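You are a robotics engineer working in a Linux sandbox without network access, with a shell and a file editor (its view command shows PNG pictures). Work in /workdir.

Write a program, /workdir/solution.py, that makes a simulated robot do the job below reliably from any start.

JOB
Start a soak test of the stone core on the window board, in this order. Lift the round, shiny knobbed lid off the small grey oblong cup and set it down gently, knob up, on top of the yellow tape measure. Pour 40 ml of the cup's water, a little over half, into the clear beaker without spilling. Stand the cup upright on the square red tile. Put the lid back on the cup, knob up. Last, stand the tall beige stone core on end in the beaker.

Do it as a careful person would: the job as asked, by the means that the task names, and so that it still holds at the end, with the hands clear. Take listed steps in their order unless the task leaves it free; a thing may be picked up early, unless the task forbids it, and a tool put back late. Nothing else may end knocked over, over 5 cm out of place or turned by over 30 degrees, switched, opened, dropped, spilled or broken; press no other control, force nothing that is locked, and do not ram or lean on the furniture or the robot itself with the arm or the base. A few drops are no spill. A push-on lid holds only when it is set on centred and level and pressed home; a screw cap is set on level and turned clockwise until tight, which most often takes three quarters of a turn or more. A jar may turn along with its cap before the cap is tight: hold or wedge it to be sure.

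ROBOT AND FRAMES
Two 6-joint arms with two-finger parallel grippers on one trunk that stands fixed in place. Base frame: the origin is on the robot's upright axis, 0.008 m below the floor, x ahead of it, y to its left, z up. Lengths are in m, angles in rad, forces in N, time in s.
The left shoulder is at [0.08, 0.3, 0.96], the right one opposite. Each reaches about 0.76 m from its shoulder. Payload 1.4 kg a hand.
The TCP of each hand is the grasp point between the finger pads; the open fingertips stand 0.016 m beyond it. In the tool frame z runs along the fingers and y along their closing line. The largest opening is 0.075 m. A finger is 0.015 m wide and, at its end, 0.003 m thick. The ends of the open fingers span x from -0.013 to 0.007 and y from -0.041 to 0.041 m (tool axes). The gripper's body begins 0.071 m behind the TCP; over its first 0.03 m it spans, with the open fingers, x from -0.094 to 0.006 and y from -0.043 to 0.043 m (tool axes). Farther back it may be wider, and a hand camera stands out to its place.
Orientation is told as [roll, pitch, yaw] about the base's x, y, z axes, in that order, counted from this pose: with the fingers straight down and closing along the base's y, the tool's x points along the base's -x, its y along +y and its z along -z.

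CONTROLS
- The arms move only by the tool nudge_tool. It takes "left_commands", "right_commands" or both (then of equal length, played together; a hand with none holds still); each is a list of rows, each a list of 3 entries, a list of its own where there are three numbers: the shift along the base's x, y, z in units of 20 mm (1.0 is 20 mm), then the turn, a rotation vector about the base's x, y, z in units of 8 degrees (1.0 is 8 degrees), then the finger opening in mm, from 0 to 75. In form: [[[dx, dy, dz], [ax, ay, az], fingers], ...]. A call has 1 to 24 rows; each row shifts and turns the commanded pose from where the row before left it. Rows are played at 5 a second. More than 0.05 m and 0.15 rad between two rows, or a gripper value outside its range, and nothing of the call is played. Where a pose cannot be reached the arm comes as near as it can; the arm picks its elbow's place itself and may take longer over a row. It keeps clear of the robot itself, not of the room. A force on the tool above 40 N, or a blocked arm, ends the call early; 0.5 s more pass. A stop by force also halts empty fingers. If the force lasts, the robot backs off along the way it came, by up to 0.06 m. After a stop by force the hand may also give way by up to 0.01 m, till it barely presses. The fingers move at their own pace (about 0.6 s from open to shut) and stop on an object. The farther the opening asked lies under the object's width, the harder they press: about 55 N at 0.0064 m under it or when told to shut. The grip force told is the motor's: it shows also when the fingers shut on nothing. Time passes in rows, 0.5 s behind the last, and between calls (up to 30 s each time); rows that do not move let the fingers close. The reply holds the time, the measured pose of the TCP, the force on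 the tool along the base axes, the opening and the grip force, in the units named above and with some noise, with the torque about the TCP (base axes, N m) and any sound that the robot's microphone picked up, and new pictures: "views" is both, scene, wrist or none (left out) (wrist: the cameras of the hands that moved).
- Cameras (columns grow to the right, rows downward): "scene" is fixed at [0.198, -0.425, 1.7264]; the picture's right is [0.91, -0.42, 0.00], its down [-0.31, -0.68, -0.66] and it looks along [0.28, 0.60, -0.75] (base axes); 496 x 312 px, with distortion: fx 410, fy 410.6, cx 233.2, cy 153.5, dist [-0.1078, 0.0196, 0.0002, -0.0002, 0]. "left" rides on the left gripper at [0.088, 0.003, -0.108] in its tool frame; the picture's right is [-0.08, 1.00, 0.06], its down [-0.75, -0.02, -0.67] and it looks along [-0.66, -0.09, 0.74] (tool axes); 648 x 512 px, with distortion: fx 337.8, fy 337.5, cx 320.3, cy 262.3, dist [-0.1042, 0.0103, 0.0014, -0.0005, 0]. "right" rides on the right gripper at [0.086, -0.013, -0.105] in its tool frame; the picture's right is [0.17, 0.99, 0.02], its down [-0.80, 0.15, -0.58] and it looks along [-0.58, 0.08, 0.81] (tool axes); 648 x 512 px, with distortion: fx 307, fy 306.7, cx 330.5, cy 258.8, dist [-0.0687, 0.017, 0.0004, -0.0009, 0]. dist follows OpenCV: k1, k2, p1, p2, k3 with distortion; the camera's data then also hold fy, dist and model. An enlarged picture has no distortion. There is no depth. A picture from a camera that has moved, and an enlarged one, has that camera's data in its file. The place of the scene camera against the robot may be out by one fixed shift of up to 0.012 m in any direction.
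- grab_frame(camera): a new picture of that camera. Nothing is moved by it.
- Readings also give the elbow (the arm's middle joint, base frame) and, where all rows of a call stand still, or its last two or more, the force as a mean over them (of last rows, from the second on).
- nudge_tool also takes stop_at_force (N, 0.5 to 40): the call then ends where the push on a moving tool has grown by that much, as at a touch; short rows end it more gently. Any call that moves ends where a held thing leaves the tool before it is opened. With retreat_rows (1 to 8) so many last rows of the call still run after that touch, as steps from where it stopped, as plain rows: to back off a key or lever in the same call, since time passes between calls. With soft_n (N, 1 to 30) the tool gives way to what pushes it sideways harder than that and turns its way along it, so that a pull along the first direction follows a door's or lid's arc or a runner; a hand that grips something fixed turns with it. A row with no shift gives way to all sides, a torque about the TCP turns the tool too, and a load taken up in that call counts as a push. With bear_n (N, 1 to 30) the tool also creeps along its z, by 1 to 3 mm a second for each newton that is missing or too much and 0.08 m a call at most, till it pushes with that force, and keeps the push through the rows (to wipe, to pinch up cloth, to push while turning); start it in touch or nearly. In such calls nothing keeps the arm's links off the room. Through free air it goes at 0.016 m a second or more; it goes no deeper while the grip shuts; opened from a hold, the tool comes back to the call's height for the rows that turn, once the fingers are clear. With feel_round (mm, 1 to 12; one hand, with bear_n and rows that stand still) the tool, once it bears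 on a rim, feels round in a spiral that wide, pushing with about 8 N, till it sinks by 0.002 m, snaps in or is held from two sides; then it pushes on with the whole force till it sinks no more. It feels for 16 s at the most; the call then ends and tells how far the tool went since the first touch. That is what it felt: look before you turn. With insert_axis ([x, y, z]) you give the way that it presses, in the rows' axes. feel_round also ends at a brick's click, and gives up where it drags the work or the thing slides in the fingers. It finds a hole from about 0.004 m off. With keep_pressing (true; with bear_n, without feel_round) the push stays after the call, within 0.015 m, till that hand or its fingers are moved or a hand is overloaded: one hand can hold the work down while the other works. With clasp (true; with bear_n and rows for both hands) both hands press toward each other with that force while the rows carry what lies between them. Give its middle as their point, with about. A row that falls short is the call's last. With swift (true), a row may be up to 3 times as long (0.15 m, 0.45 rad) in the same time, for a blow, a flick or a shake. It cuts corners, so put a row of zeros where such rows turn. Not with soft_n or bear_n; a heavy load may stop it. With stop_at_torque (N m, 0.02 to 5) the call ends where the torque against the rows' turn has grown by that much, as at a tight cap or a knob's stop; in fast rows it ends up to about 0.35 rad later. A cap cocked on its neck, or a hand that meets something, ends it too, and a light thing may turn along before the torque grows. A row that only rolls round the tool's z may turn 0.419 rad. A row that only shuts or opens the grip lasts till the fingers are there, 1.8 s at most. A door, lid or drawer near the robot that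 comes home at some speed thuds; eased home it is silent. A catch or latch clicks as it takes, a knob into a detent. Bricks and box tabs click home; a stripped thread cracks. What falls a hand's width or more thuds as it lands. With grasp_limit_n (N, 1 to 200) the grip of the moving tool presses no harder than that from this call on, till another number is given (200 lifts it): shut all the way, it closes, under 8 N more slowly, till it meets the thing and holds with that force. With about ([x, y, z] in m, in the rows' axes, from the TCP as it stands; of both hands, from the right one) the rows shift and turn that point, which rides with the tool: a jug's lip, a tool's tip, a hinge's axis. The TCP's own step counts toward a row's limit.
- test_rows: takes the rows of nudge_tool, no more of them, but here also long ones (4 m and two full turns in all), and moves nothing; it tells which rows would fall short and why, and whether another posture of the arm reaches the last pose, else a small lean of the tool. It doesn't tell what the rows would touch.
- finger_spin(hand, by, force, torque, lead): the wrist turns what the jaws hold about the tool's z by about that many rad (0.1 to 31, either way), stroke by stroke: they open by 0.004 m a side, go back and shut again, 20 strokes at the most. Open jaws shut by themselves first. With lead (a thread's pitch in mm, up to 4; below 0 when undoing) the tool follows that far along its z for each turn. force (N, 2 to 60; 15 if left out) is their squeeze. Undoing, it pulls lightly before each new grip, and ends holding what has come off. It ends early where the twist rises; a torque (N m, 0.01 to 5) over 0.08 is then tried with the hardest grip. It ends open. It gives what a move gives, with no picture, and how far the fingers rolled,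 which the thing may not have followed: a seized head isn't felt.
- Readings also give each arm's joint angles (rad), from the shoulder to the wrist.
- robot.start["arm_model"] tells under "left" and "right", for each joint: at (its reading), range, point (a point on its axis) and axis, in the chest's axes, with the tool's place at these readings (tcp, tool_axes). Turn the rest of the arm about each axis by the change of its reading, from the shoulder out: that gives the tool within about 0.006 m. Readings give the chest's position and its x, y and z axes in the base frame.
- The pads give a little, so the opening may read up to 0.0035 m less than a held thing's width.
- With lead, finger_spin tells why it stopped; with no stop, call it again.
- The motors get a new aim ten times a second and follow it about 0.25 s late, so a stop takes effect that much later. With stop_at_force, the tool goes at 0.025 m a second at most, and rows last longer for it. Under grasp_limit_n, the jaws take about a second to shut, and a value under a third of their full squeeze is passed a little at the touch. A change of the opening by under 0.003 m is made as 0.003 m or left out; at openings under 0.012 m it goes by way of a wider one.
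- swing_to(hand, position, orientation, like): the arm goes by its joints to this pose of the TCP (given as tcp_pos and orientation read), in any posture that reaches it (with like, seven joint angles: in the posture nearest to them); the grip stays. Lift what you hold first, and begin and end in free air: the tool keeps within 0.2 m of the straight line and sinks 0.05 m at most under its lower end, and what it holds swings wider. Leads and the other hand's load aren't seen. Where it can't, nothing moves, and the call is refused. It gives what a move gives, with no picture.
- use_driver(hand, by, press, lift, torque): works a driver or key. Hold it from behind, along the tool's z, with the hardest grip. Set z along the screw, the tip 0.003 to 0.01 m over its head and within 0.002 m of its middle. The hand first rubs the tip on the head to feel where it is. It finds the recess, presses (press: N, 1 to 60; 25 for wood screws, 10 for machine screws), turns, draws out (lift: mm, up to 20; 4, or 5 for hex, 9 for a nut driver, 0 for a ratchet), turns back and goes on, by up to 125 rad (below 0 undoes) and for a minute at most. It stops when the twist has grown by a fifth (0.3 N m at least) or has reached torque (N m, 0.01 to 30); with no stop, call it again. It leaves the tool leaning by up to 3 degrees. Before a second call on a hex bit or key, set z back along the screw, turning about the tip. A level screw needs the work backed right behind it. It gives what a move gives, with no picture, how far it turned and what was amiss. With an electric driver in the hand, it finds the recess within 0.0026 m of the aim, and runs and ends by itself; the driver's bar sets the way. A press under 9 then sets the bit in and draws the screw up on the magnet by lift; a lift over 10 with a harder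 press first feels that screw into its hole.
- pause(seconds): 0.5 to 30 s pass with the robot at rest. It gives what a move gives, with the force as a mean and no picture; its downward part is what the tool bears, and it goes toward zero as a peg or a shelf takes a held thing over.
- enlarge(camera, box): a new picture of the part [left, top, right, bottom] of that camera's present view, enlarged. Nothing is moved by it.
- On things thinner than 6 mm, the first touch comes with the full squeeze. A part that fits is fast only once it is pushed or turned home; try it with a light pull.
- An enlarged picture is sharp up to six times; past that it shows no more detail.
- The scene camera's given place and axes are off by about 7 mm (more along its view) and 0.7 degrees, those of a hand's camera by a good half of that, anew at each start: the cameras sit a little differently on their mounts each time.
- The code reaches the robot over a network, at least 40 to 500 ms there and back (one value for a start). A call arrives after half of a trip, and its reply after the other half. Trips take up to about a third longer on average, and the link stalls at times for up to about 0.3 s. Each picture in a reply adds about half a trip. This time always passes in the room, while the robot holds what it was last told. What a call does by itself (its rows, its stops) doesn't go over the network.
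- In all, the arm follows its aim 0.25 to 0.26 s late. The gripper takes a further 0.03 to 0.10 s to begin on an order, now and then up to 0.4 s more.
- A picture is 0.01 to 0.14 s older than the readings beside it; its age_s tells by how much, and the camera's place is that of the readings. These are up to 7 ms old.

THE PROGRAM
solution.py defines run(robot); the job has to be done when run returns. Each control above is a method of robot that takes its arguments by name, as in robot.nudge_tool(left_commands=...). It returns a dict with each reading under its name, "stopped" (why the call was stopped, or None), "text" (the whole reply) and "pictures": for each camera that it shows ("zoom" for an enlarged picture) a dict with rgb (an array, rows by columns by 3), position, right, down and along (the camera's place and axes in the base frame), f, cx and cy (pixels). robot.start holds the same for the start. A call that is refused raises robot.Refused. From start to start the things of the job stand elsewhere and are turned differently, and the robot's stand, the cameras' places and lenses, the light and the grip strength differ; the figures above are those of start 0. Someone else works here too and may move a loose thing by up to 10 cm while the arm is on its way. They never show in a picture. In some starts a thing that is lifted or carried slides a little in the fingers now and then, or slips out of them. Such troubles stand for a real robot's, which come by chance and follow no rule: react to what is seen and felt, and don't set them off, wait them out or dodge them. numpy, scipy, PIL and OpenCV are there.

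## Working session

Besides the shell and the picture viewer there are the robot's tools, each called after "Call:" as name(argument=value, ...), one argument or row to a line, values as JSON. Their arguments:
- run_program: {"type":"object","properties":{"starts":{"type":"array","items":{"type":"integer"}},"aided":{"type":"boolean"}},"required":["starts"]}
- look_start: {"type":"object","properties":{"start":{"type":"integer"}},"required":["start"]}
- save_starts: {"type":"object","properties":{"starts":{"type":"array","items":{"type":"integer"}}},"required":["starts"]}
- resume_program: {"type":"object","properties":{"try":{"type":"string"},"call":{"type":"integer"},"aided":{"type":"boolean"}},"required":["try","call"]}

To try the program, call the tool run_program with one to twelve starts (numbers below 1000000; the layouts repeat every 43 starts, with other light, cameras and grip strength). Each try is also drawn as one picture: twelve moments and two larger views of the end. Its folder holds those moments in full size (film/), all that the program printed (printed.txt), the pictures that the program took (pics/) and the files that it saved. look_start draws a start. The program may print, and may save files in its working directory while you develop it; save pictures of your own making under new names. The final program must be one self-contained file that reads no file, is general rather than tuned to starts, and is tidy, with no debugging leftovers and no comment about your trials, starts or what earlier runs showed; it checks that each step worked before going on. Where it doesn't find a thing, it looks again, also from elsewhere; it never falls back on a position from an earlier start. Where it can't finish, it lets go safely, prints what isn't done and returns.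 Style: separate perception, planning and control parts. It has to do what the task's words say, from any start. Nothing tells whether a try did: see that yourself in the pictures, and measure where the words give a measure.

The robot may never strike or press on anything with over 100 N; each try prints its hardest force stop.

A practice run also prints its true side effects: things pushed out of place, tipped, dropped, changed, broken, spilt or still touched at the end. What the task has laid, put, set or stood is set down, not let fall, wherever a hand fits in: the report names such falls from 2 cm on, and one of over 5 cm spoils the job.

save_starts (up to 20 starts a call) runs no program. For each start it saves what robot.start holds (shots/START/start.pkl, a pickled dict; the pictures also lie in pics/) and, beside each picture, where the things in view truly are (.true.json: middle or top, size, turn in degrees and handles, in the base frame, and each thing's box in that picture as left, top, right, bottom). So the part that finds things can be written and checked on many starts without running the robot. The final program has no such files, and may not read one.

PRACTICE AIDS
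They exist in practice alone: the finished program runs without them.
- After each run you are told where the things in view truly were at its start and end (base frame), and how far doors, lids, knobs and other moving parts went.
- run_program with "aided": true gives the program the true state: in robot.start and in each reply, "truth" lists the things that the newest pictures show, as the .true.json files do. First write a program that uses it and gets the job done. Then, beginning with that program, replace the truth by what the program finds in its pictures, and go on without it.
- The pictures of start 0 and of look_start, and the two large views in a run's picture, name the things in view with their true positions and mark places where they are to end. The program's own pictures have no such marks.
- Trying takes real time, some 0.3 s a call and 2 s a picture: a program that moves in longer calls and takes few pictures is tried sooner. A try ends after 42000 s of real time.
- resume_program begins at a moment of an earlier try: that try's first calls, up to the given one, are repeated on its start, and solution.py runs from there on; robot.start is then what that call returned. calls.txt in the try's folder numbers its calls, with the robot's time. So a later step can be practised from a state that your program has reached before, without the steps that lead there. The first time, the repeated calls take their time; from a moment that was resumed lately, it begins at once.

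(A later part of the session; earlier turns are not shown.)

```bash
cd /workdir && cat src/90_job*
```

```text
# ======================================================================================
# The job
# ======================================================================================

def station(x, y, z, pitch, heading, roll=0):
    """A tool pose, with its angles in degrees."""
    return pose([x, y, z], aimed(pitch * DEG, heading * DEG, roll * DEG))


# Where the hands rest, and the poses from which each first looks over the board.
RESTS = {"left": station(0.23, 0.43, 1.06, 25, 41), "right": station(0.2, -0.45, 1.06, 25, -51)}
TOURS = {
    "left": [station(0.30, 0.30, 1.08, 25, -5, -10), station(0.34, 0.18, 1.07, 30, -65, -60),
             station(0.39, 0.26, 1.17, 40, -5, -80), station(0.30, 0.20, 1.07, 30, 20, -30),
             station(0.25, 0.13, 1.14, 35, -25, -20), station(0.37, 0.09, 1.08, 40, 20, 70),
             station(0.30, 0.28, 1.07, 30, 40, 70), station(0.38, 0.04, 1.08, 30, -40, 80)],
    "right": [station(0.22, -0.16, 1.1, 28, 45), station(0.34, -0.02, 1.1, 30, 25, -40),
              station(0.33, 0.0, 1.15, 36, 60, 10), station(0.36, -0.08, 1.09, 30, 75, 60)]}


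@dataclass
class Water:
    """The cup's water at first and now; None where it has yet to be measured."""
    full: float = None
    left: float = None


class Job:
    """The steps in their order. A step that goes wrong is taken up again from how things stand."""

    TRIES = 8
    SHORTFALL = 3 * ML

    def __init__(self, robot):
        self.left, self.right = self.hands = [Hand(robot, side) for side in ("left", "right")]
        self.hand, self.scene, self.water, self.rests = self.left, None, Water(), dict(RESTS)
        self.mishaps = (Trouble, robot.Refused, ValueError)

    def run(self):
        steps = [(self.survey, "find the things"),
                 (self.lid_aside, "set the lid on the tape measure"),
                 (self.dose, "pour 40 ml into the beaker and stand the cup on the tile"),
                 (self.lid_back, "put the lid back on the cup"),
                 (self.core_in, "stand the core in the beaker"),
                 (self.confirm, "check that all still stands in its place")]
        while steps and self.attempt(steps[0][0]):
            print("Done:", steps.pop(0)[1])
        self.attempt(self.withdraw)
        for _, words in steps:
            print("NOT done:", words)

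    def attempt(self, step):
        for earlier in range(self.TRIES):
            try:
                step()
                return True
            except self.mishaps as trouble:
                print("Trouble:", trouble)
                if earlier >= 2:
                    self.hand.shun()
                remedies = {BadGrip: self.set_aside, NoPlan: self.look_over}
                with suppress(*self.mishaps):
                    remedies.get(type(trouble), self.hand.back_off)()
        return False

    def survey(self):
        """Bring the hands up clear of the board, and look over it with the left one."""
        self.right.fold(RESTS["right"])
        if self.left.aim[2, 3] < 1:
            self.left.move(station(0.29, 0.3, 1.06, 18, 0), BRISK)
        views = self.tour(self.left)
        self.scene = self.left.scene = Scene(Board(views, 0.85))
        self.left.aim = self.left.tool
        self.scene.discover(views)
        for view in views[::3]:
            self.scene.board.align(view, self.scene.screens())
        self.stow_right()
        self.search()

    def stow_right(self):
        """Swing the right arm as far out of the left one's way as the wall lets it."""
        angles = np.arange(0, 81, 10) * DEG
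        swings = swung(np.eye(4), self.right.errors.nominal.base, angles)
        planner = Planner(self.right, self.scene, None, WIDE_OPEN)
        costs = planner.costs(swings[:, None] @ RESTS["right"], angles)
        if np.isinf(costs.min()):
            raise Trouble("there is no room for the right arm")
        self.rests["right"] = swings[costs.argmin()] @ RESTS["right"]
        self.left.neighbour = apply(swings[costs.argmin()], AT_REST * [1, -1, 1])
        self.right.swing(self.rests["right"])

    def lid_aside(self):
        self.bring(self.scene.lid, Place(self.scene.tape))

    def dose(self):
        """Pour, stand the cup on the tile, and check by the water that is left in it."""
        water = self.water
        pour = water.full is None or water.left is not None
        self.bring(self.scene.cup, Place(self.scene.tile), pour)
        water.left = self.measure_water()
        print(f"Poured {(water.full - water.left) / ML:.1f} ml of {water.full / ML:.1f} ml.")
        if water.full - water.left < DOSE - self.SHORTFALL:
            raise Trouble("too little water was poured")

    def lid_back(self):
        self.bring(self.scene.lid, Place(self.scene.cup))

    def core_in(self):
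        self.bring(self.scene.core, Place(self.scene.beaker, inside=True))

    def confirm(self):
        """Look at the cup once more, and put right what has been moved meanwhile."""
        cup, on_tile = self.scene.cup, Place(self.scene.tile)
        self.search()
        if not self.hand.held:
            self.use(self.left)
            self.hand.inspect(cup, self.hand.aim)
        if not on_tile.holds(cup):
            self.lid_aside()
            self.bring(cup, on_tile)
        self.lid_back()
        self.core_in()

    def bring(self, thing, place, pour=False):
        """Move a thing to its place, after any moves that have to make way for that."""
        self.search()
        for _ in range(4):
            if self.hand.held is not thing:
                self.set_aside()
                if place.holds(thing) and not pour:
                    return
                move = self.plan(thing, place, pour)
                if move.place is place and pour and self.water.full is None:
                    self.water.full = self.water.left = self.measure_water(1.3 * DOSE)
                self.use(move.arm)
                self.hand.take(move)
                if move.place is not place:
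                    self.hand.put(move.place)
                    continue
            if pour:
                if self.water.full is None or self.hand.grasps is not GRASPS[CUP][0]:
                    raise BadGrip("the cup wasn't taken up for pouring")
                self.hand.pour(self.water, self.water.full - DOSE)
            self.hand.put(place)
            return
        raise Trouble(f"the {thing.name} can't be got at")

    def plan(self, thing, place, pour):
        """The next move; it is planned anew if its hand first has to get its bearings."""
        move = Tactics(self.scene, self.hands).next_move(thing, place, pour)
        if move.arm.scene is None:
            self.use(move.arm)
            return self.plan(thing, place, pour)
        return move

    def measure_water(self, least=0.0):
        """The water in the cup, as this hand sees it, or else the other one."""
        with suppress(NoOutlook):
            return self.hand.measure_water(least)
        self.use(self.right if self.hand is self.left else self.left)
        return self.hand.measure_water(least)

    def set_aside(self):
        """Set down what the hand holds, on a free spot."""
        if self.hand.held:
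            self.hand.put(Tactics(self.scene, self.hands).parking(self.hand))

    def use(self, hand):
        """Let the other hand rest, and get this one ready."""
        if hand is not self.hand:
            self.rest()
            self.hand = hand
        if hand.scene is None:
            views = self.tour(hand)
            screens = self.scene.screens()
            if not any(self.scene.board.align(view, screens, 80) for view in views):
                raise Trouble(f"the {hand.side} hand's camera doesn't show the board")
            for reach, view in product((25, 8), views):
                self.scene.board.align(view, screens, reach)
            hand.scene, hand.aim = self.scene, hand.tool

    @staticmethod
    def tour(hand):
        """Views of the board from all round; those of a repeated tour are from other places."""
        views, base = [], hand.errors.nominal.base
        inward = hand.tours % 3 * -4 * DEG * np.sign(base[1])
        hand.opening, hand.tours = WIDE_OPEN, hand.tours + 1
        for goal in TOURS[hand.side]:
            hand.swing(swung(goal, base, inward))
            views.append(hand.picture())
        calibrate_mount(views)
        return views

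    def look_over(self):
        """Look at each thing once more."""
        self.use(self.left)
        for thing in self.scene.things:
            with suppress(Trouble):
                self.hand.inspect(thing, self.hand.aim)

    def search(self):
        """Look for missing things: at their last place, and then ever farther from it."""
        board = self.scene.board
        spots = apply(board.frame, np.column_stack(grid(0.13, np.arange(0.2, 0.8, 0.11), 0)))
        for thing in self.scene.things:
            if thing.missing:
                self.use(self.hand if self.hand.held else self.left)
                points = np.r_[[[*thing.foot[:2], board.height]],
                               spots[np.argsort(norm(spots - thing.foot, axis=1))]]
                self.hand.search(thing, points[board.covers(points)])

    def rest(self):
        if self.hand.scene:
            self.hand.go(self.rests[self.hand.side])
        else:
            self.hand.swing(self.rests[self.hand.side])

    def withdraw(self):
        """Empty the hand and get it clear; failing that, take things to be where last seen."""
        try:
            self.set_aside()
            self.rest()
        except Trouble:
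            for thing in self.scene.things if self.scene else []:
                thing.missing = False
            raise


def run(robot):
    Job(robot).run()
```

```bash
cd /workdir; cat src/50_planning.py
```

```text
# ======================================================================================
# Planning
# ======================================================================================

SPINS = pose(rotation=about(2, np.arange(0, 360, 10) * DEG))
STAND_OFF, LIFT = 0.07, 0.025
NO_CARGO = np.zeros((0, 3))
# How far the water stands under the cup's lip before and after a pour, and how high over it
# when a very small pour and a whole dose are cut off.
FREEBOARD, LAST_HEADS = 0.005, (0.0027, 0.0038)


def backed(tools, distance=STAND_OFF):
    """Tool poses drawn back along their fingers, and a little up where these lie level."""
    return shifted(tools, -distance * np.minimum(tools[..., :3, 2], [1, 1, -0.4]))


def raised(frames, rise, base):
    """A thing's poses lifted. High up at arm's length it leans toward the arm, to stay in reach."""
    out = (frames[..., :3, 3] - base) * [1, 1, 0]
    reach = norm(out, axis=-1, keepdims=True)
    angle = max(rise - LIFT, 0) * np.interp(reach, (0.68, 0.73), (0, 2))
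    return pose(frames[..., :3, 3] + rise * UP,
                turn(angle * np.cross(out / reach, UP)) @ frames[..., :3, :3])


def cheapest(options):
    return min(options, key=lambda option: option.cost)


def same_poses(thing):
    """The poses in which a thing looks just as it stands."""
    return thing.pose @ SPINS[::1 if thing.shape.round else len(SPINS) // 2]


def turned_like(thing, frame):
    """Of the poses in which a thing looks as it stands, the one that is turned like a frame."""
    frames = same_poses(thing)
    return frames[(frames[:, :3, 0] @ frame[:3, 0]).argmax()]


def squared(grip, grasp):
    """A thing's pose in the tool frame, once the fingers have shut on it near a grasp."""
    off = grip @ grasp
    return pose(off[:3, 3] * [1, 0, 1], about(1, np.arctan2(-off[2, 0], off[0, 0]))) @ inv(grasp)


@dataclass
class Grasps:
    """The tool's poses in a thing's frame, and their costs, for gripping a width with a force."""
    tools: np.ndarray
    costs: np.ndarray
    width: float
    force: float

    @property
    def opening(self):
        """How wide the fingers open for them."""
        return self.width + 0.014

    @classmethod
    def by_knob(cls):
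        pitch = np.arange(20, 81, 5)
        tools = backed(pose(0.022 * UP, aimed(pitch * DEG, 0)), 0.009)
        return cls(tools, ((pitch - 35) / 20)**2, 0.019, 40)

    @classmethod
    def across_cup(cls):
        pitch, offset, height = grid(np.arange(10, 81, 10), [-0.02, -0.003, 0.014], [0.056, 0.064])
        lever = offset - (0.071 - height) * np.tan(pitch * DEG)
        costs = ((pitch - 40) / 50)**2 + (lever / 0.025)**2 + 50 * (height - 0.056)
        return cls(pose(np.c_[offset, 0 * offset, height], aimed(pitch * DEG, 0)), costs, 0.06, 45)

    @classmethod
    def by_cup_wall(cls):
        """For moving the cup out of a place where the hand has no room around it."""
        pitch, heading, end = grid([30, 40, 50], [0, np.pi], [0, 1])
        walls = pose(rotation=about(2, end * np.pi / 2)) @ pose(
            [0, 0.0282, 0.068] + np.outer(end, [0, 0.02, 0]), about(0, -HOLLOW.SLOPE))
        tools = walls @ pose(rotation=aimed(pitch * DEG, heading))
        return cls(tools, 4 + ((pitch - 35) / 30)**2, 0.003, 45)

    @classmethod
    def across_core(cls):
        pitch, height = grid(np.arange(30, 91, 10), [0.116, 0.128])
        costs = ((pitch - 50) / 50)**2 + (height - 0.116) / 0.04
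        return cls(pose(np.outer(height, UP), aimed(pitch * DEG, 0)), costs, 0.056, 60)


GRASPS = {LID: [Grasps.by_knob()], CORE: [Grasps.across_core()],
          CUP: [Grasps.across_cup(), Grasps.by_cup_wall()]}


def pouring(beaker, side, heading, veer, tilt):
    """The cup's poses with its lip over the beaker, as low as the beaker's rim lets it be.

    It is tilted toward a side of its own, which points to a heading; that veers as it tilts.
    """
    side, heading, tilt = np.broadcast_arrays(side, heading + veer * (1 - tilt), tilt)
    rotation = about(2, heading) @ about(1, tilt) @ about(2, -side)
    lip = HOLLOW.rim[(about(2, side)[..., 0] @ HOLLOW.rim.T).argmax(-1)]
    frames = pose(beaker.top + 0.007 * about(2, heading)[..., 0], rotation) @ pose(-lip)
    points = apply(frames, np.linspace(lip, lip * [0.93, 0.88, 0], 12, axis=-2)) - beaker.top
    outside = np.maximum(norm(points[..., :2], axis=-1) - 0.045, 0)
    return shifted(frames, UP * (0.009 - (points[..., 2] + outside).min(-1, keepdims=True)))


def pouring_tilts(volume, keep, side):
    """The cup's tilt in each row of a pour: from the brink to full flow, a while there, back."""
    ready, done = (HOLLOW.tilt_for(water, side, -FREEBOARD) for water in (volume, keep))
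    flowing = HOLLOW.tilt_for(keep, side, np.interp(volume - keep, (0, DOSE), LAST_HEADS))
    return np.interp(range(25), [0, 12, 20, 24], [ready, flowing, flowing, done])


@dataclass
class Hold:
    """A thing's pose, the tool's pose in the thing's frame, and what that choice costs."""
    frame: np.ndarray
    grasp: np.ndarray
    cost: float


class Planner:
    """Weighs poses and ways for a hand and its cargo, among all but the thing that it handles."""

    def __init__(self, arm, scene, thing, opening, cargo=NO_CARGO):
        self.linkage, self.blocks = arm.errors.linkage, arm.blocks
        self.board, self.laden = scene.board, len(cargo) > 0
        column = self.linkage.base + np.r_[ring(-0.3, 0.06, count=12), ring(0.1, 0.06, count=12)]
        self.obstacles = [*scene.obstacles(thing), *map(Solid, (arm.neighbour, DECK, column))]
        stalk = np.linspace(arm.mount[:3, 3], MOTOR.mean(0), 5)
        self.points = np.vstack([*both_fingers(np.r_[FINGER, skin(FINGER, 0.03)], opening),
                                 skin(PALM, 0.04), MOTOR, stalk, apply(arm.mount, CAMERA), cargo])
        self.radii = np.r_[np.zeros(len(self.points) + len(KNUCKLE)), [ARM_RADIUS] * 4]

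    def _clearance(self, tools, joints):
        _, places, axes = self.linkage.forward(joints)
        _, elbow, wrist, swivel = np.moveaxis(places, -2, 0)
        x, y = axes[..., 4, :], axes[..., 3, :]
        knuckle = apply(pose(swivel, np.stack([x, y, np.cross(x, y)], -1)), KNUCKLE)
        links = np.stack([swivel, wrist, (3 * wrist + elbow) / 4, (wrist + elbow) / 2], -2)
        points = np.float32(np.concatenate([apply(tools, self.points), knuckle, links], -2))
        return np.stack([(solid.distance(points, 0.08) - self.radii).min(-1)
                         for solid in self.obstacles], -1)

    def _overhangs(self, tools):
        """Whether the cargo would miss the board if it fell."""
        return self.laden & ~self.board.covers(tools[..., :3, 3], 0.04)

    def _blocked(self, joints):
        """How often the arm got into trouble near each path."""
        return sum((norm(joints - block, axis=-1) < 0.25).any(-1) for block in self.blocks)

    def costs(self, paths, extra=0.0, most=12):
        """What each path costs in closeness to joint limits and obstacles; inf if it won't do.

        Only the most promising paths are tested for obstacles, more only if none of these do.
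        """
        joints, spare = self.linkage.inverse(paths)
        spare = spare.min(-1)
        strain = np.where(spare > 0.02, extra + (0.08 / np.maximum(spare, 0.02))**2, np.inf)
        strain += 0.1 * (joints[..., 4:]**2).sum(-1).mean(-1) + 5 * self._blocked(joints)
        costs, order = np.full(len(paths), np.inf), np.argsort(strain)[:np.isfinite(strain).sum()]
        for first in range(0, len(order), most):
            some = order[first:first + most]
            if strain[some[0]] > costs.min() - 0.5 * first / most:
                break
            room = self._clearance(paths[some], joints[some]).min(-2)
            crowding = ((0.016 / np.maximum(room, 0.004))**2 - 0.16).sum(-1)
            costs[some] = np.where(room.min(-1) > 0.004, strain[some] + crowding, np.inf)
        return costs

    def allows(self, path):
        """Whether a path is just about within reach and clear."""
        joints, spare = self.linkage.inverse(path)
        return spare.min() > 0 and self._clearance(path, joints).min() > 0.001

    def hold(self, frames, choices, extra=0.0, rise=LIFT):
        """The best of a thing's poses and of its grasps, for taking it up or setting it down."""
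        tools, above = ((each[:, None] @ choices).reshape(-1, 4, 4)
                        for each in (frames, raised(frames, rise, self.linkage.base)))
        stations = [backed(tools), backed(tools, STAND_OFF / 2), tools, above]
        costs = self.costs(np.stack(stations, 1), np.tile(extra, len(frames)))
        frame, grasp = divmod(costs.argmin(), len(choices))
        return Hold(frames[frame], choices[grasp], costs.min())

    def pour(self, beaker, grasp):
        """The side, heading and veer for pouring with a grasp, and the cost."""
        ways = np.column_stack(grid(np.array([-70, -58, -45, -32, 32, 45, 58, 70]) * DEG,
                                    np.arange(0, 360, 20) * DEG, [-0.7, 0, 0.7]))
        frames = pouring(beaker, *ways.T[..., None], np.array([0, 20, 35, 45, 55, 69]) * DEG)
        off_corner = abs(abs(ways[:, 0]) - 45 * DEG)
        costs = self.costs(frames @ grasp, off_corner + 3 * (off_corner > 20 * DEG))
        return ways[costs.argmin()], costs.min()

    def route(self, start, goal):
        """A clear path: direct, or lifted, drawn in and turned into line with the arm."""
        reach = max(norm((end[:3, 3] - self.linkage.base)[:2]) for end in (start, goal))
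        radii = {0.17, *(max(reach - pull, 0.21) for pull in (0, 0.05, 0.12, 0.22, 1))}
        paths = np.array([self._detour(start, goal, *how) for how in product(
            (-1, 0, 0.03, 0.06, 0.1, 0.15), radii, (0, 0.7))])
        steps = norm(np.diff(paths[..., :3, 3], axis=1, prepend=paths[:, :1, :3, 3]), axis=2)
        joints, spares = self.linkage.inverse(paths)
        efforts = ((steps * (1 + self._overhangs(paths))).sum(1) + self._blocked(joints)
                   + 0.05 * abs(np.diff(joints, axis=1)).sum((1, 2)))
        efforts[spares.min(1) < min(0.02, *spares[0, [0, -1]]) - 0.01] = np.inf
        best, least = None, np.inf
        for k in np.argsort(efforts):
            if efforts[k] >= least:
                break
            room = self._clearance(paths[k], joints[k])
            cost = efforts[k] + self._risk(room, steps[k].cumsum()[:, None])
            if cost < least:
                best, least = paths[k], cost
        if best is None:
            raise Trouble("there is no clear way for the hand")
        return best

    def _detour(self, start, goal, lift, radius, ease):
        def drawn_in(end):
            out = (end[:3, 3] - base) * [1, 1, 0]
            shift = UP * max(height - end[2, 3], 0) + out * min(radius / norm(out) - 1, 0)
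            return nudged(end, np.r_[shift, UP * ease * np.arcsin(end[:3, 1] @ out / norm(out))])

        base, height = self.linkage.base, max(start[2, 3], goal[2, 3]) + lift
        first, second = drawn_in(start), drawn_in(goal)
        return np.vstack([line(start, first, count=8), arc(first, second, base),
                          line(second, goal, count=8)])

    @staticmethod
    def _risk(room, run):
        """A path has to have room, less so near its ends if these are tight."""
        wanted = np.minimum(np.minimum(room[0] + run / 5, room[-1] + (run[-1] - run) / 5), 0.027)
        if (room < np.minimum(np.minimum(room[0], room[-1]) - 0.004, 0.005)).any():
            return np.inf
        return (np.maximum(wanted - room, 0).max(0)**2).sum() / 0.02**2

    def outlook(self, tools, shown, near):
        """Of poses that show these shares of something, a good one close to a pose."""
        away = step_between(near, tools)
        extra = (8 * norm(away[:, :3], axis=1) + norm(away[:, 3:], axis=1) + self._overhangs(tools)
                 + np.interp(shown, [0.3, 0.6, 1], [15, 1.6, 0], left=np.inf))
        costs = self.costs(tools[:, None], extra / 3)
        if np.isinf(costs.min()):
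            raise NoOutlook("there is no place to look from")
        return tools[costs.argmin()]


def viewpoints(arm, target, laden):
    """Tool poses with a target before the camera.

    A laden hand tilts no more than it has to. An empty one may roll, to look down on far things.
    """
    headings = bearing(target - arm.errors.linkage.base) + np.arange(-45, 46, 15) * DEG
    if laden:
        rotation = arm.aim[:3, :3] @ about(1, max(115 * DEG - lean(arm.aim), 0))
        rotations = about(2, headings + np.pi / 2 - bearing(rotation[:, 1])) @ rotation
    else:
        rotations = aimed(*grid(np.arange(10, 51, 8) * DEG, headings[1::2], [0, -1.5, 1.5]))
    spots = grid([0.07, 0.04, 0.01, -0.03], np.linspace(-0.1, 0.1, 5), np.arange(0.03, 0.32, 0.04))
    return (pose(target, rotations)[:, None] @ pose(-np.column_stack(spots))).reshape(-1, 4, 4)


@dataclass
class Place:
    """Where a thing is to stand: on a base, or without one at a spot of the board."""
    base: Thing = None
    spot: np.ndarray = None
    inside: bool = False

    @property
    def point(self):
        """The middle of it; on a tile at arm's length, a little nearer."""
        if self.base is None:
            return self.spot[:3, 3]
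        if self.base.shape is TILE:
            return self.base.top - [np.interp(self.base.top[0], (0.74, 0.8), (0, 0.02)), 0, 0]
        return self.base.foot + BEAKER_FLOOR * UP if self.inside else self.base.top

    @property
    def rise(self):
        """How high over it a thing has to arrive."""
        return 0.11 if self.inside else LIFT

    def holds(self, thing):
        """Whether a thing stands there, well within the edges of the base."""
        if self.base is None:
            return norm(thing.foot - self.point) < 0.02
        off = abs((thing.foot - self.point) @ self.base.pose[:3, :3])
        leeways = {CUP: (0.008, 0.0045), TILE: (0.02, 0.02), BEAKER: (0.025, 0.025)}
        leeway = leeways.get(self.base.shape, (0.011, 0.011))
        return not thing.missing and (off < (*leeway, 0.006)).all()

    def frames(self, thing):
        """The poses that a thing may have there."""
        if self.base is None:
            return same_poses(replace(thing, pose=self.spot))
        return pose(self.point) @ SPINS


@dataclass
class Move:
    """An arm takes a thing with a hold, which is one of some grasps, to bring it to a place."""
    arm: object
    thing: Thing
    grasps: Grasps
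    hold: Hold
    place: Place
    cost: float


class Tactics:
    """Chooses the arm and the grasp for a task, and a move that makes way for it if need be."""

    SECOND_ARM, DETOUR = 1.0, 3.0
    # How the cup may be turned at a free spot, counted from pointing away from the robot.
    FEW_YAWS, MANY_YAWS = (-0.6, 0, 0.6), np.arange(-75, 76, 15) * DEG

    def __init__(self, scene, arms):
        self.scene, self.arms, self.yaws = scene, arms, self.FEW_YAWS

    def next_move(self, thing, place, pour=False):
        """The move that brings a thing to a place, or the one that has to come before it."""
        for self.yaws in (self.FEW_YAWS, self.MANY_YAWS):
            move = self._best_move(thing, place, pour)
            if np.isfinite(move.cost):
                return move
        raise NoPlan(f"no hand can bring the {thing.name} to its place")

    def parking(self, hand):
        """A free spot close by where a hand can set down what it holds."""
        def cost(place, crowding):
            hold = planner.hold(place.frames(thing), inv(hand.grip)[None])
            return hold.cost + crowding + 10 * norm(place.point - thing.foot)

        thing = hand.held
        planner = self._planner(hand, thing, hand.grasps)
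        spots = self._free_spots(thing)
        if not spots:
            raise Trouble(f"there is no free spot for the {thing.name}")
        return min(spots, key=lambda spot: cost(*spot))[0]

    def _best_move(self, thing, place, pour):
        core = self.scene.core
        uses = {arm: self._uses(arm, thing, place, pour) + k * self.SECOND_ARM
                for k, arm in enumerate(self.arms)}
        fair = min(costs.min() for costs in uses.values()) + self.DETOUR + 1
        best = self._first_move(thing, place, uses, fair)
        if best.cost > fair + self.DETOUR and thing is not core:
            with core.supposed(shifted(core.pose, -UP)):
                freed = self._first_move(thing, place, uses, fair)

            def afterwards():
                planner, hold = self._planner(freed.arm, thing, freed.grasps), freed.hold
                if norm(core.foot - freed.place.point) < 0.1:
                    return np.inf
                return freed.cost + planner.hold(hold.frame[None], hold.grasp[None]).cost

            if freed.cost + self.DETOUR < best.cost:
                best = cheapest([best, *self._detours(core, afterwards)])
        return best

    def _first_move(self, thing, place, uses, fair):
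        """The thing goes to its place at once if that costs little, else maybe by a free spot."""
        def direct():
            frames = same_poses(thing)
            holds = {arm: self._planner(arm, thing, grasps).hold(frames, grasps.tools, use)
                     for arm, use in uses.items()}
            return cheapest(Move(arm, thing, grasps, hold, place, hold.cost)
                            for arm, hold in holds.items())

        grasps = GRASPS[thing.shape][0]
        move = direct()
        if move.cost < fair:
            return move
        return cheapest([move, *self._detours(thing, lambda: direct().cost)])

    def _planner(self, arm, thing, grasps, cargo=NO_CARGO):
        return Planner(arm, self.scene, thing, grasps.opening, cargo)

    def _each_grasp(self, arm, thing, grasps, frames, rise=LIFT):
        planner = self._planner(arm, thing, grasps)
        return [planner.hold(frames, tool[None], cost, rise)
                for tool, cost in zip(grasps.tools, grasps.costs)]

    def _uses(self, arm, thing, place, pour):
        """What each grasp costs once the thing is in the hand."""
        grasps = GRASPS[thing.shape][0]
        holds = self._each_grasp(arm, thing, grasps, place.frames(thing), place.rise)
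        for hold in holds:
            if pour and np.isfinite(hold.cost):
                cargo = apply(inv(hold.grasp), thing.shape.skin)
                planner = self._planner(arm, thing, grasps, cargo)
                hold.cost += planner.pour(self.scene.beaker, hold.grasp)[1]
        return np.array([hold.cost for hold in holds])

    def _detours(self, thing, afterwards):
        """Moves of a thing to free spots, each with the cost of what follows."""
        spots = []
        for place, crowding in self._free_spots(thing):
            with thing.supposed(place.spot):
                spots.append((place, self.DETOUR + crowding + afterwards()))
        for arm, grasps in product(self.arms, GRASPS[thing.shape]):
            planner = self._planner(arm, thing, grasps)
            takes = self._each_grasp(arm, thing, grasps, same_poses(thing))
            for place, later in spots:
                costs = [take.cost + later for take in takes]
                put = planner.hold(place.frames(thing), grasps.tools, costs)
                hold = next(take for take in takes if np.array_equal(take.grasp, put.grasp))
                yield Move(arm, thing, grasps, hold, place, put.cost)

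    def _free_spots(self, thing):
        """Places on the bare board between the job's things, and how crowded each one is."""
        board = self.scene.board
        ends = [apply(inv(board.frame), each.foot)[1] for each in self.scene.things]
        own = np.clip(apply(inv(board.frame), thing.foot), [0.07, 0, 0], [0.2, 1, 0])
        others = grid(np.arange(0.07, 0.22, 0.02), np.arange(min(ends) + 0.05, max(ends), 0.02), 0)
        points = apply(board.frame, np.r_[[own], np.column_stack(others)])
        radius = norm(thing.shape.corners[:, :2], axis=1).max()
        room = np.min([solid.distance(points + 0.015 * UP, 0.12)
                       for solid in self.scene.obstacles(thing)[1:]], 0) - radius
        free = (room > 0.012) & board.covers(points, 0.055)
        chosen = [0] if free[0] else []
        for k in np.argsort(-room + 0.05 * norm(points - thing.foot, axis=1)):
            if free[k] and all(norm(points[k] - points[j]) > 0.05 for j in chosen):
                chosen.append(k)
        headings = bearing(points - np.mean([arm.errors.linkage.base for arm in self.arms], 0))
        return [(Place(spot=pose(points[k], about(2, headings[k] + yaw))), (0.02 / room[k])**2)
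                for k in chosen[:14] for yaw in ([0] if thing.shape.round else self.yaws)]
```

```bash
cd /workdir && cat src/70_arm.py src/75_hand.py
```

```text
# ======================================================================================
# Control: one arm
# ======================================================================================

BRISK, STEADY, SLOW, GENTLE = 0.18, 0.12, 0.06, 0.02
ROW_TIME = 0.2


class Arm:
    """Moves a hand to true poses, in spite of its soft joints and their friction.

    Its neighbour is the room that the other arm takes up meanwhile.
    """

    # How far each joint sags under a load (rad per N m), and rests short of its command: always
    # (rad), and besides by a share of its sag.
    SOFTNESS = np.array([0.0125] * 3 + [0.1] * 3)
    LAG = np.array([0.004, 0.007, 0.008, 0.006, 0.0055, 0.004])
    DRAG = np.array([0, 0.12, 0.16, 0.05, 0.05, 0])
    LEVERS = np.array([0.2, 0.2, 0.2, 0.15, 0.15, 0.15])

    def __init__(self, robot, side):
        self.robot, self.side = robot, side
        self.errors = ArmErrors(Linkage(robot.start, side))
        self.neighbour = AT_REST * [1, -1 if side == "left" else 1, 1]
        self.opening, self.load, self.lost = WIDE_OPEN, 0.0, False
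        self.way, self.trim, self.blocks = np.zeros(6), np.zeros(6), []
        self._read(robot.start)
        self.command = self.aim = self.posture.tool
        self.mount = inv(self.posture.tool) @ camera_pose(robot.start["pictures"][side])
        self.view = View(robot.start["pictures"][side], self.errors, self.posture)

    @property
    def tool(self):
        """The tool's true pose."""
        return self.errors.true_tool(self.posture)

    def picture(self):
        """A new view from the hand's camera."""
        picture = self.robot.grab_frame(camera=self.side)["pictures"][self.side]
        self._note(camera_pose(picture) @ inv(self.mount), self.posture.opening)
        self.view = View(picture, self.errors, self.posture)
        return self.view

    def close_up(self, points):
        """An enlarged view of the part of the last picture that shows some points."""
        pixels = self.view.project(points)
        corners = np.clip([pixels.min(0) - 10, pixels.max(0) + 10], 0, self.view.lens.size - 1)
        reply = self.robot.enlarge(camera=self.side, box=corners.astype(int).ravel().tolist())
        return View(reply["pictures"]["zoom"], self.errors, self.posture)

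    def follow(self, path, speed):
        """Move along true tool poses, setting off and arriving softly."""
        path = np.r_[line(self.aim, path[0])[:-1], path]
        joints, steps = self._joints(path), step_between(path[:-1], path[1:])
        effort = np.max([norm(steps[:, :3], axis=1), 0.25 * norm(steps[:, 3:], axis=1),
                         (self.LEVERS * abs(np.diff(joints, axis=0))).max(1)], axis=0)
        run = np.r_[0, np.cumsum(effort + 1e-9)]
        rows = np.arange(int(np.ceil(run[-1] / speed / ROW_TIME)) + 2)
        pace = np.minimum(np.minimum(rows + 1, len(rows) - rows - 0.5), 3)
        marks = run[-1] * np.cumsum(pace) / pace.sum()
        self._play(np.column_stack([np.interp(marks, run, each) for each in joints.T]))

    def move(self, goal, speed=SLOW):
        """Move straight to a true tool pose."""
        self.follow(goal[None], speed)

    def swing(self, goal):
        """Swing round the arm's base to a true tool pose."""
        self.follow(arc(self.aim, goal, self.errors.linkage.base), BRISK)

    def fold(self, goal):
        """Make the hand narrow and draw it straight in, till only a swing parts it from a pose."""
        base = self.errors.linkage.base
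        self.set_fingers(0.03)
        if self.aim[0, 3] > goal[0, 3] + 0.08:
            self.move(shifted(self.aim, [-0.04, 0, 0.01]))
        angle = bearing(self.aim[:3, 3] - base) - bearing(goal[:3, 3] - base)
        self.move(swung(goal, base, angle), BRISK)

    def settle(self, goal, tolerance, point=(0, 0, 0)):
        """Work a point of the tool to where it belongs at a pose close by."""
        if norm(self.tool[:3, 3] - self.aim[:3, 3]) > 0.014:
            raise Trouble(f"something holds up the {self.side} hand")
        wanted = self._joints(goal)
        for _ in range(5):
            if norm(apply(self.tool, point) - apply(goal, point)) < tolerance:
                return
            miss = wanted - self._joints(self.tool)
            turning = (miss * self.way < 0) & (abs(miss) > 0.002)
            moved = wanted - self._joints(self.aim)
            self.trim = self.trim + np.where(turning, 0.3, 0.9) * (miss - moved)
            self.way, self.aim = np.where(turning, np.sign(miss), self.way), goal
            self._play([wanted])

    def set_fingers(self, opening, **options):
        """Open or shut the fingers, and wait for them."""
        self.opening = opening
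        self._send(self._holding_command()[None], **options)

    def bear(self, load):
        """Take up a load (kg) on the spot, or hand it over."""
        loads = np.linspace(self.load, load, 2 + int(abs(load - self.load) / 0.2))[1:]
        self.load = load
        self._play([self._joints(self.aim)] * len(loads), loads)

    def weigh(self):
        """Work out the load from how far the joints give."""
        joints = self.posture.joints
        given = joints - self.errors.nominal.inverse(self.command)[0] + self.LAG * self.way
        sag = self._sag(joints) - self.DRAG * abs(self._sag(joints)) * self.way
        self.load = max(given @ sag / (sag @ sag), 0)

    def shun(self):
        """Have later plans keep away from the present posture, if they can."""
        self.blocks.append(self.posture.joints)

    def _sag(self, joints):
        return self.SOFTNESS * self.errors.nominal.torques(joints, 1.0, np.zeros(4))

    def _joints(self, tools):
        return self.errors.linkage.inverse(tools)[0]

    def _read(self, reply):
        rotation = Rotation.from_euler("xyz", reply[self.side + "_orientation"]).as_matrix()
        self._note(pose(reply[self.side + "_tcp_pos"], rotation @ FINGERS_DOWN),
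                   reply[self.side + "_opening"])

    def _note(self, tool, opening):
        joints = self.errors.nominal.inverse(tool)[0]
        self.posture = Posture(tool, joints, opening, self.load, self.way)

    def _play(self, joints, loads=()):
        """Go through true joint angles, one set to a row."""
        commands, last = [], self._joints(self.aim)
        for angles, load in zip_longest(joints, loads, fillvalue=self.load):
            self.way = np.clip(self.way + (angles - last) / 0.002, -1, 1)
            self.trim, last = self.trim * np.exp(-norm(angles - last) / 0.3), angles
            sag = load * self._sag(angles)
            commands.append(angles - self.errors.offsets(angles, load, self.way) - sag
                            + (self.LAG + self.DRAG * abs(sag)) * self.way + self.trim)
        self.aim = self.errors.linkage.forward(last)[0]
        self._send(self.errors.nominal.forward(np.array(commands))[0])

    def _send(self, commands, **options):
        rows = []
        for step in step_between(np.r_[[self.command], commands[:-1]], commands):
            parts = 1 + int(max(norm(step[:3]) / 0.049, norm(step[3:]) / 0.147))
            rows += parts * [[(step[:3] / parts / 0.02).tolist(),
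                              (step[3:] / parts / (8 * DEG)).tolist(), 1000 * self.opening]]
        self.command = commands[-1]
        for first in range(0, len(rows), 24):
            reply = self.robot.nudge_tool(
                **{self.side + "_commands": rows[first:first + 24]}, **options)
            self._read(reply)
            self._check(reply)

    def _check(self, reply):
        """If a call was cut short, take up the arm's present pose as its aim."""
        stopped = reply["stopped"]
        if stopped or "out of reach" in reply["text"]:
            self.command = self.posture.tool if stopped else self._holding_command()
            self.aim, self.trim = self.tool, np.zeros(6)
            self.lost = "left the tool" in (stopped or "")
            if not self.lost:
                self.shun()
            raise Trouble(f"the {self.side} arm stopped: {stopped or 'a pose was out of reach'}")

    def _holding_command(self):
        joints = self.posture.joints
        return self.errors.nominal.forward(joints - self.load * self._sag(joints))[0]
# ======================================================================================
# Control: looking, taking, pouring and setting down
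# ======================================================================================

def expect(thing, before):
    """Make sure that a thing still stands where it was."""
    if thing.missing or norm(thing.foot - before[:3, 3]) > 0.012:
        raise Trouble(f"the {thing.name} isn't where it was")


class Hand(Arm):
    """An arm at work on the board.

    The grip is the held thing's pose in the tool frame; slid is how far that has changed.
    """

    MOST_SLIDE, CALM_WATER = 0.012, 0.55

    def __init__(self, robot, side):
        super().__init__(robot, side)
        self.scene = self.held = self.grasps = self.grip = None
        self.slid, self.tours = 0.0, 0

    def planner(self, laden=True):
        cargo = apply(self.grip, self.held.shape.skin) if self.held and laden else NO_CARGO
        opening = max(self.opening, self.posture.opening)
        return Planner(self, self.scene, self.held, opening, cargo)

    def go(self, goal):
        """Go to a pose round whatever is in the way."""
        if norm(step_between(self.aim, goal)) > 1e-3:
            self.follow(self.planner().route(self.aim, goal), STEADY if self.held else BRISK)

    def look(self):
        """Take a picture and learn from it; gives the things that it showed."""
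        view = self.picture()
        self._feel_grip()
        if self.held:
            grip = seat(view, self.held, self.grip)
            if grip is None:
                self.slid += self.MOST_SLIDE
            else:
                self.slid += norm((inv(grip) - inv(self.grip))[:3, 3])
                self.grip = grip
            self.held.pose = view.tool @ self.grip
        return self.scene.update(view, self.held)

    def _feel_grip(self):
        thing = self.held
        if thing and (self.lost or self.posture.opening < self.grasps.width - 0.012):
            thing.pose, thing.missing = self.tool @ self.grip, True
            thing.foot[2] = self.scene.board.height
            self.held, self.load, self.lost = None, 0.0, False
            raise Trouble(f"the {thing.name} slipped out of the fingers")

    def _expect_firm(self):
        if self.slid >= self.MOST_SLIDE:
            raise BadGrip(f"the {self.held.name} has slid in the fingers")

    def face(self, thing, near, suits=None):
        """Go where the camera shows a thing, close to a pose; suits may rule out camera places."""
        tools = np.r_[[near], viewpoints(self, thing.middle, bool(self.held))]
        camera = self.view.carried_to(np.eye(4))
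        cargo = self.held.solids(self.grip) if self.held else []
        points = apply(thing.pose, thing.shape.corners)
        seen, eyes = camera.sees(apply(inv(tools), points), cargo), apply(tools, camera.eye)
        lifted = np.broadcast_to(points + 0.003 * UP, (*seen.shape, 3))
        for solid in self.scene.screens(thing, self.held, self.scene.lid):
            seen &= ~solid.hides(eyes[:, None], lifted)
        shown = seen.mean(1) * (suits(eyes) if suits else 1)
        for eye in thing.poor_eyes:
            shown *= np.where(norm(eyes - eye, axis=1) < 0.05, 0.5, 1)
        self.go(self.planner().outlook(tools, shown, near))

    def inspect(self, thing, near):
        """Look whether a thing still stands where it is thought to."""
        before = thing.pose
        self.face(thing, near)
        if thing not in self.look():
            thing.missing = True
        expect(thing, before)

    def search(self, thing, points):
        """Look for a missing thing at each of the points, each time from a new place."""
        for point in points:
            if thing.missing:
                thing.poor_eyes.append(self.view.eye)
                with suppress(Trouble):
                    self.face(replace(thing, pose=pose(point), shape=SEARCHED), self.aim,
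                              lambda eyes: self.scene.overlooks(eyes - 0.02 * UP, thing))
                    self.look()
        if thing.missing:
            raise (BadGrip if self.held else Trouble)(f"the {thing.name} can't be found")

    def measure_water(self, least=0.0):
        """Look into the standing cup; gives the volume of its water, once that lies calm."""
        cup, low = self.scene.cup, HOLLOW.waterline(0.008)

        def suits(eyes):
            shown = HOLLOW.shows(apply(inv(cup.pose), eyes)[:, None], low).mean(1)
            return np.minimum(shown / 0.35, 1)

        before = cup.pose
        self.face(cup, self.aim, suits)
        self.look()
        expect(cup, before)
        for _ in range(3):
            volume, clarity = gauge(self.close_up(apply(cup.pose, cup.shape.corners)), cup)
            if clarity > self.CALM_WATER:
                break
            self.robot.pause(seconds=2)
        if volume <= least or clarity < self.CALM_WATER - 0.1 * len(cup.poor_eyes):
            cup.poor_eyes.append(self.view.eye)
            raise Trouble("the water in the cup doesn't show, or there is too little of it")
        return volume

    def take(self, move):
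        """Grasp a thing and lift it."""
        thing, hold, self.grasps = move.thing, move.hold, move.grasps

        def goal():
            return turned_like(thing, hold.frame) @ hold.grasp

        self.opening = self.grasps.opening
        self.go(backed(goal()))
        if thing not in self.look() and not thing.missing:
            self.inspect(thing, self.aim)
            self.go(backed(goal()))
        expect(thing, hold.frame)
        approach = line(backed(goal(), STAND_OFF - 0.015), shifted(goal(), 0.001 * UP))
        if not Planner(self, self.scene, thing, self.opening).allows(approach):
            raise Trouble(f"there is no room for the hand at the {thing.name}")
        self.follow(approach, SLOW)
        self.look()
        expect(thing, hold.frame)
        self.settle(goal(), 0.0025)
        self.set_fingers(0.0, grasp_limit_n=self.grasps.force)
        if abs(self.posture.opening - self.grasps.width) > 0.005:
            raise Trouble(f"the fingers missed the {thing.name}")
        self.grip = squared(inv(self.tool) @ turned_like(thing, hold.frame), hold.grasp)
        self.held, self.slid, self.lost = thing, 0.0, False
        self._lift(high=move.place.base is not None)

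    def _lift(self, high):
        thing, origin = self.held, Place(spot=self.held.pose)
        self.bear(thing.mass)
        self.move(shifted(self.aim, LIFT * UP))
        self.weigh()
        self.look()
        if high and self.slid < self.MOST_SLIDE:
            self._rise()
            self.look()
        if self.slid >= self.MOST_SLIDE:
            self.put(origin)
            raise Trouble(f"the {thing.name} slid in the fingers")

    def _rise(self):
        """Lift the held thing straight up to the height at which it is carried."""
        low = self.scene.beaker.top[2] + 0.02 - (self.aim @ self.grip)[2, 3]
        self._toward(shifted(self.aim, max(low, 0) * UP))

    def _toward(self, goal):
        """Move straight toward a pose, as far as the arm reaches."""
        path = line(self.aim, goal)
        within_reach = np.cumprod(self.errors.linkage.inverse(path[1:])[1] > 0.03).sum()
        self.follow(path[:1 + within_reach], SLOW)

    def _expect_clear(self, cost, task):
        """Make sure that a task with the held thing can be done."""
        if np.isinf(cost):
            lost_sight = any(thing.missing for thing in self.scene.things)
            raise (Trouble if lost_sight else BadGrip)(f"the hand has no room to {task}")

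    def put(self, place):
        """Set the held thing down softly, let go, and make sure that it stands there."""
        thing, base = self.held, place.base
        hold = self.planner(False).hold(place.frames(thing), inv(self.grip)[None], rise=place.rise)
        self._expect_clear(hold.cost, f"set the {thing.name} down")

        def goal(rise):
            frame = pose(place.point, hold.frame[:3, :3])
            return raised(frame, rise, self.errors.linkage.base) @ inv(self.grip)

        if base:
            with suppress(NoOutlook):
                self.inspect(base, goal(place.rise + 0.015))
        self.go(goal(place.rise))
        for rise in (0.105, 0.065, 0.008) if place.inside else (0.007,):
            before = base and base.pose
            self.move(goal(rise))
            self.look()
            if base:
                expect(base, before)
                self.settle(goal(rise), 0.002, self.grip[:3, 3])
        self.move(goal(-0.003), GENTLE)
        self.let_go()
        self.inspect(thing, self.aim)
        if not place.holds(thing):
            raise Trouble(f"the {thing.name} doesn't stand well in its place")

    def let_go(self):
        """Hand the weight over to what is underneath, open the fingers and draw them back."""
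        thing, self.held = self.held, None
        self.bear(0.0)
        thing.pose = self.tool @ self.grip
        self.set_fingers(self.grasps.opening)
        self.move(backed(self.aim))

    def back_off(self):
        """After trouble, get clear of the things nearby."""
        with suppress(Trouble):
            self._feel_grip()
        if self.held:
            self._rise()
        else:
            if not self.opening:
                self.set_fingers(self.grasps.opening)
            self._toward(backed(self.aim))

    def pour(self, water, keep):
        """Tilt the cup over the beaker, so that it keeps only so much of its water.

        A slow trickle would run down the cup's outside, so the stream is cut off while it's full.
        """
        beaker = self.scene.beaker
        way, cost = self.planner().pour(beaker, inv(self.grip))
        self._expect_clear(cost, "tilt the cup over the beaker")

        def tools(tilts):
            return pouring(beaker, *way, tilts) @ inv(self.grip)

        self.inspect(beaker, tools(0))
        self._expect_firm()
        self.go(tools(0))
        before, tilts = beaker.pose, pouring_tilts(water.left, keep, way[0])
        approach = tools(np.linspace(0, tilts[0], 12))
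        try:
            self.follow(approach, STEADY)
            self.look()
            expect(beaker, before)
            self._expect_firm()
            self.settle(tools(tilts[0]), 0.004)
            water.left = None
            self._play(self._joints(tools(tilts[1:])))
        finally:
            if self.held and not self.lost:
                nearest = norm(step_between(self.aim, approach), axis=1).argmin()
                self.follow(approach[nearest::-1], STEADY)
```

```bash
cd /workdir && cat runs/036_start297/printed.txt | head -40; wc runs/036_start297/trace.txt; ls runs/036_start297
```

```text
Done: find the things
Done: set the lid on the tape measure
Trouble: the left arm stopped: stopped in row 5 (left hand): the held thing left the tool; the commanded pose is now the measured one
Trouble: the cup slid in the fingers
Poured 35.1 ml of 70.6 ml.
Trouble: too little water was poured
Poured 39.6 ml of 70.6 ml.
Done: pour 40 ml into the beaker and stand the cup on the tile
Done: put the lid back on the cup
Trouble: no hand can bring the core to its place
Trouble: no hand can bring the core to its place
Trouble: no hand can bring the core to its place
Trouble: no hand can bring the core to its place
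Trouble: no hand can bring the core to its place
Trouble: no hand can bring the core to its place
Trouble: no hand can bring the core to its place
Trouble: no hand can bring the core to its place
NOT done: stand the core in the beaker
NOT done: check that all still stands in its place
  509  9165 43582 runs/036_start297/trace.txt
calls.txt
film
film.png
pics
printed.txt
rec.pkl
solution.py
trace.txt
```

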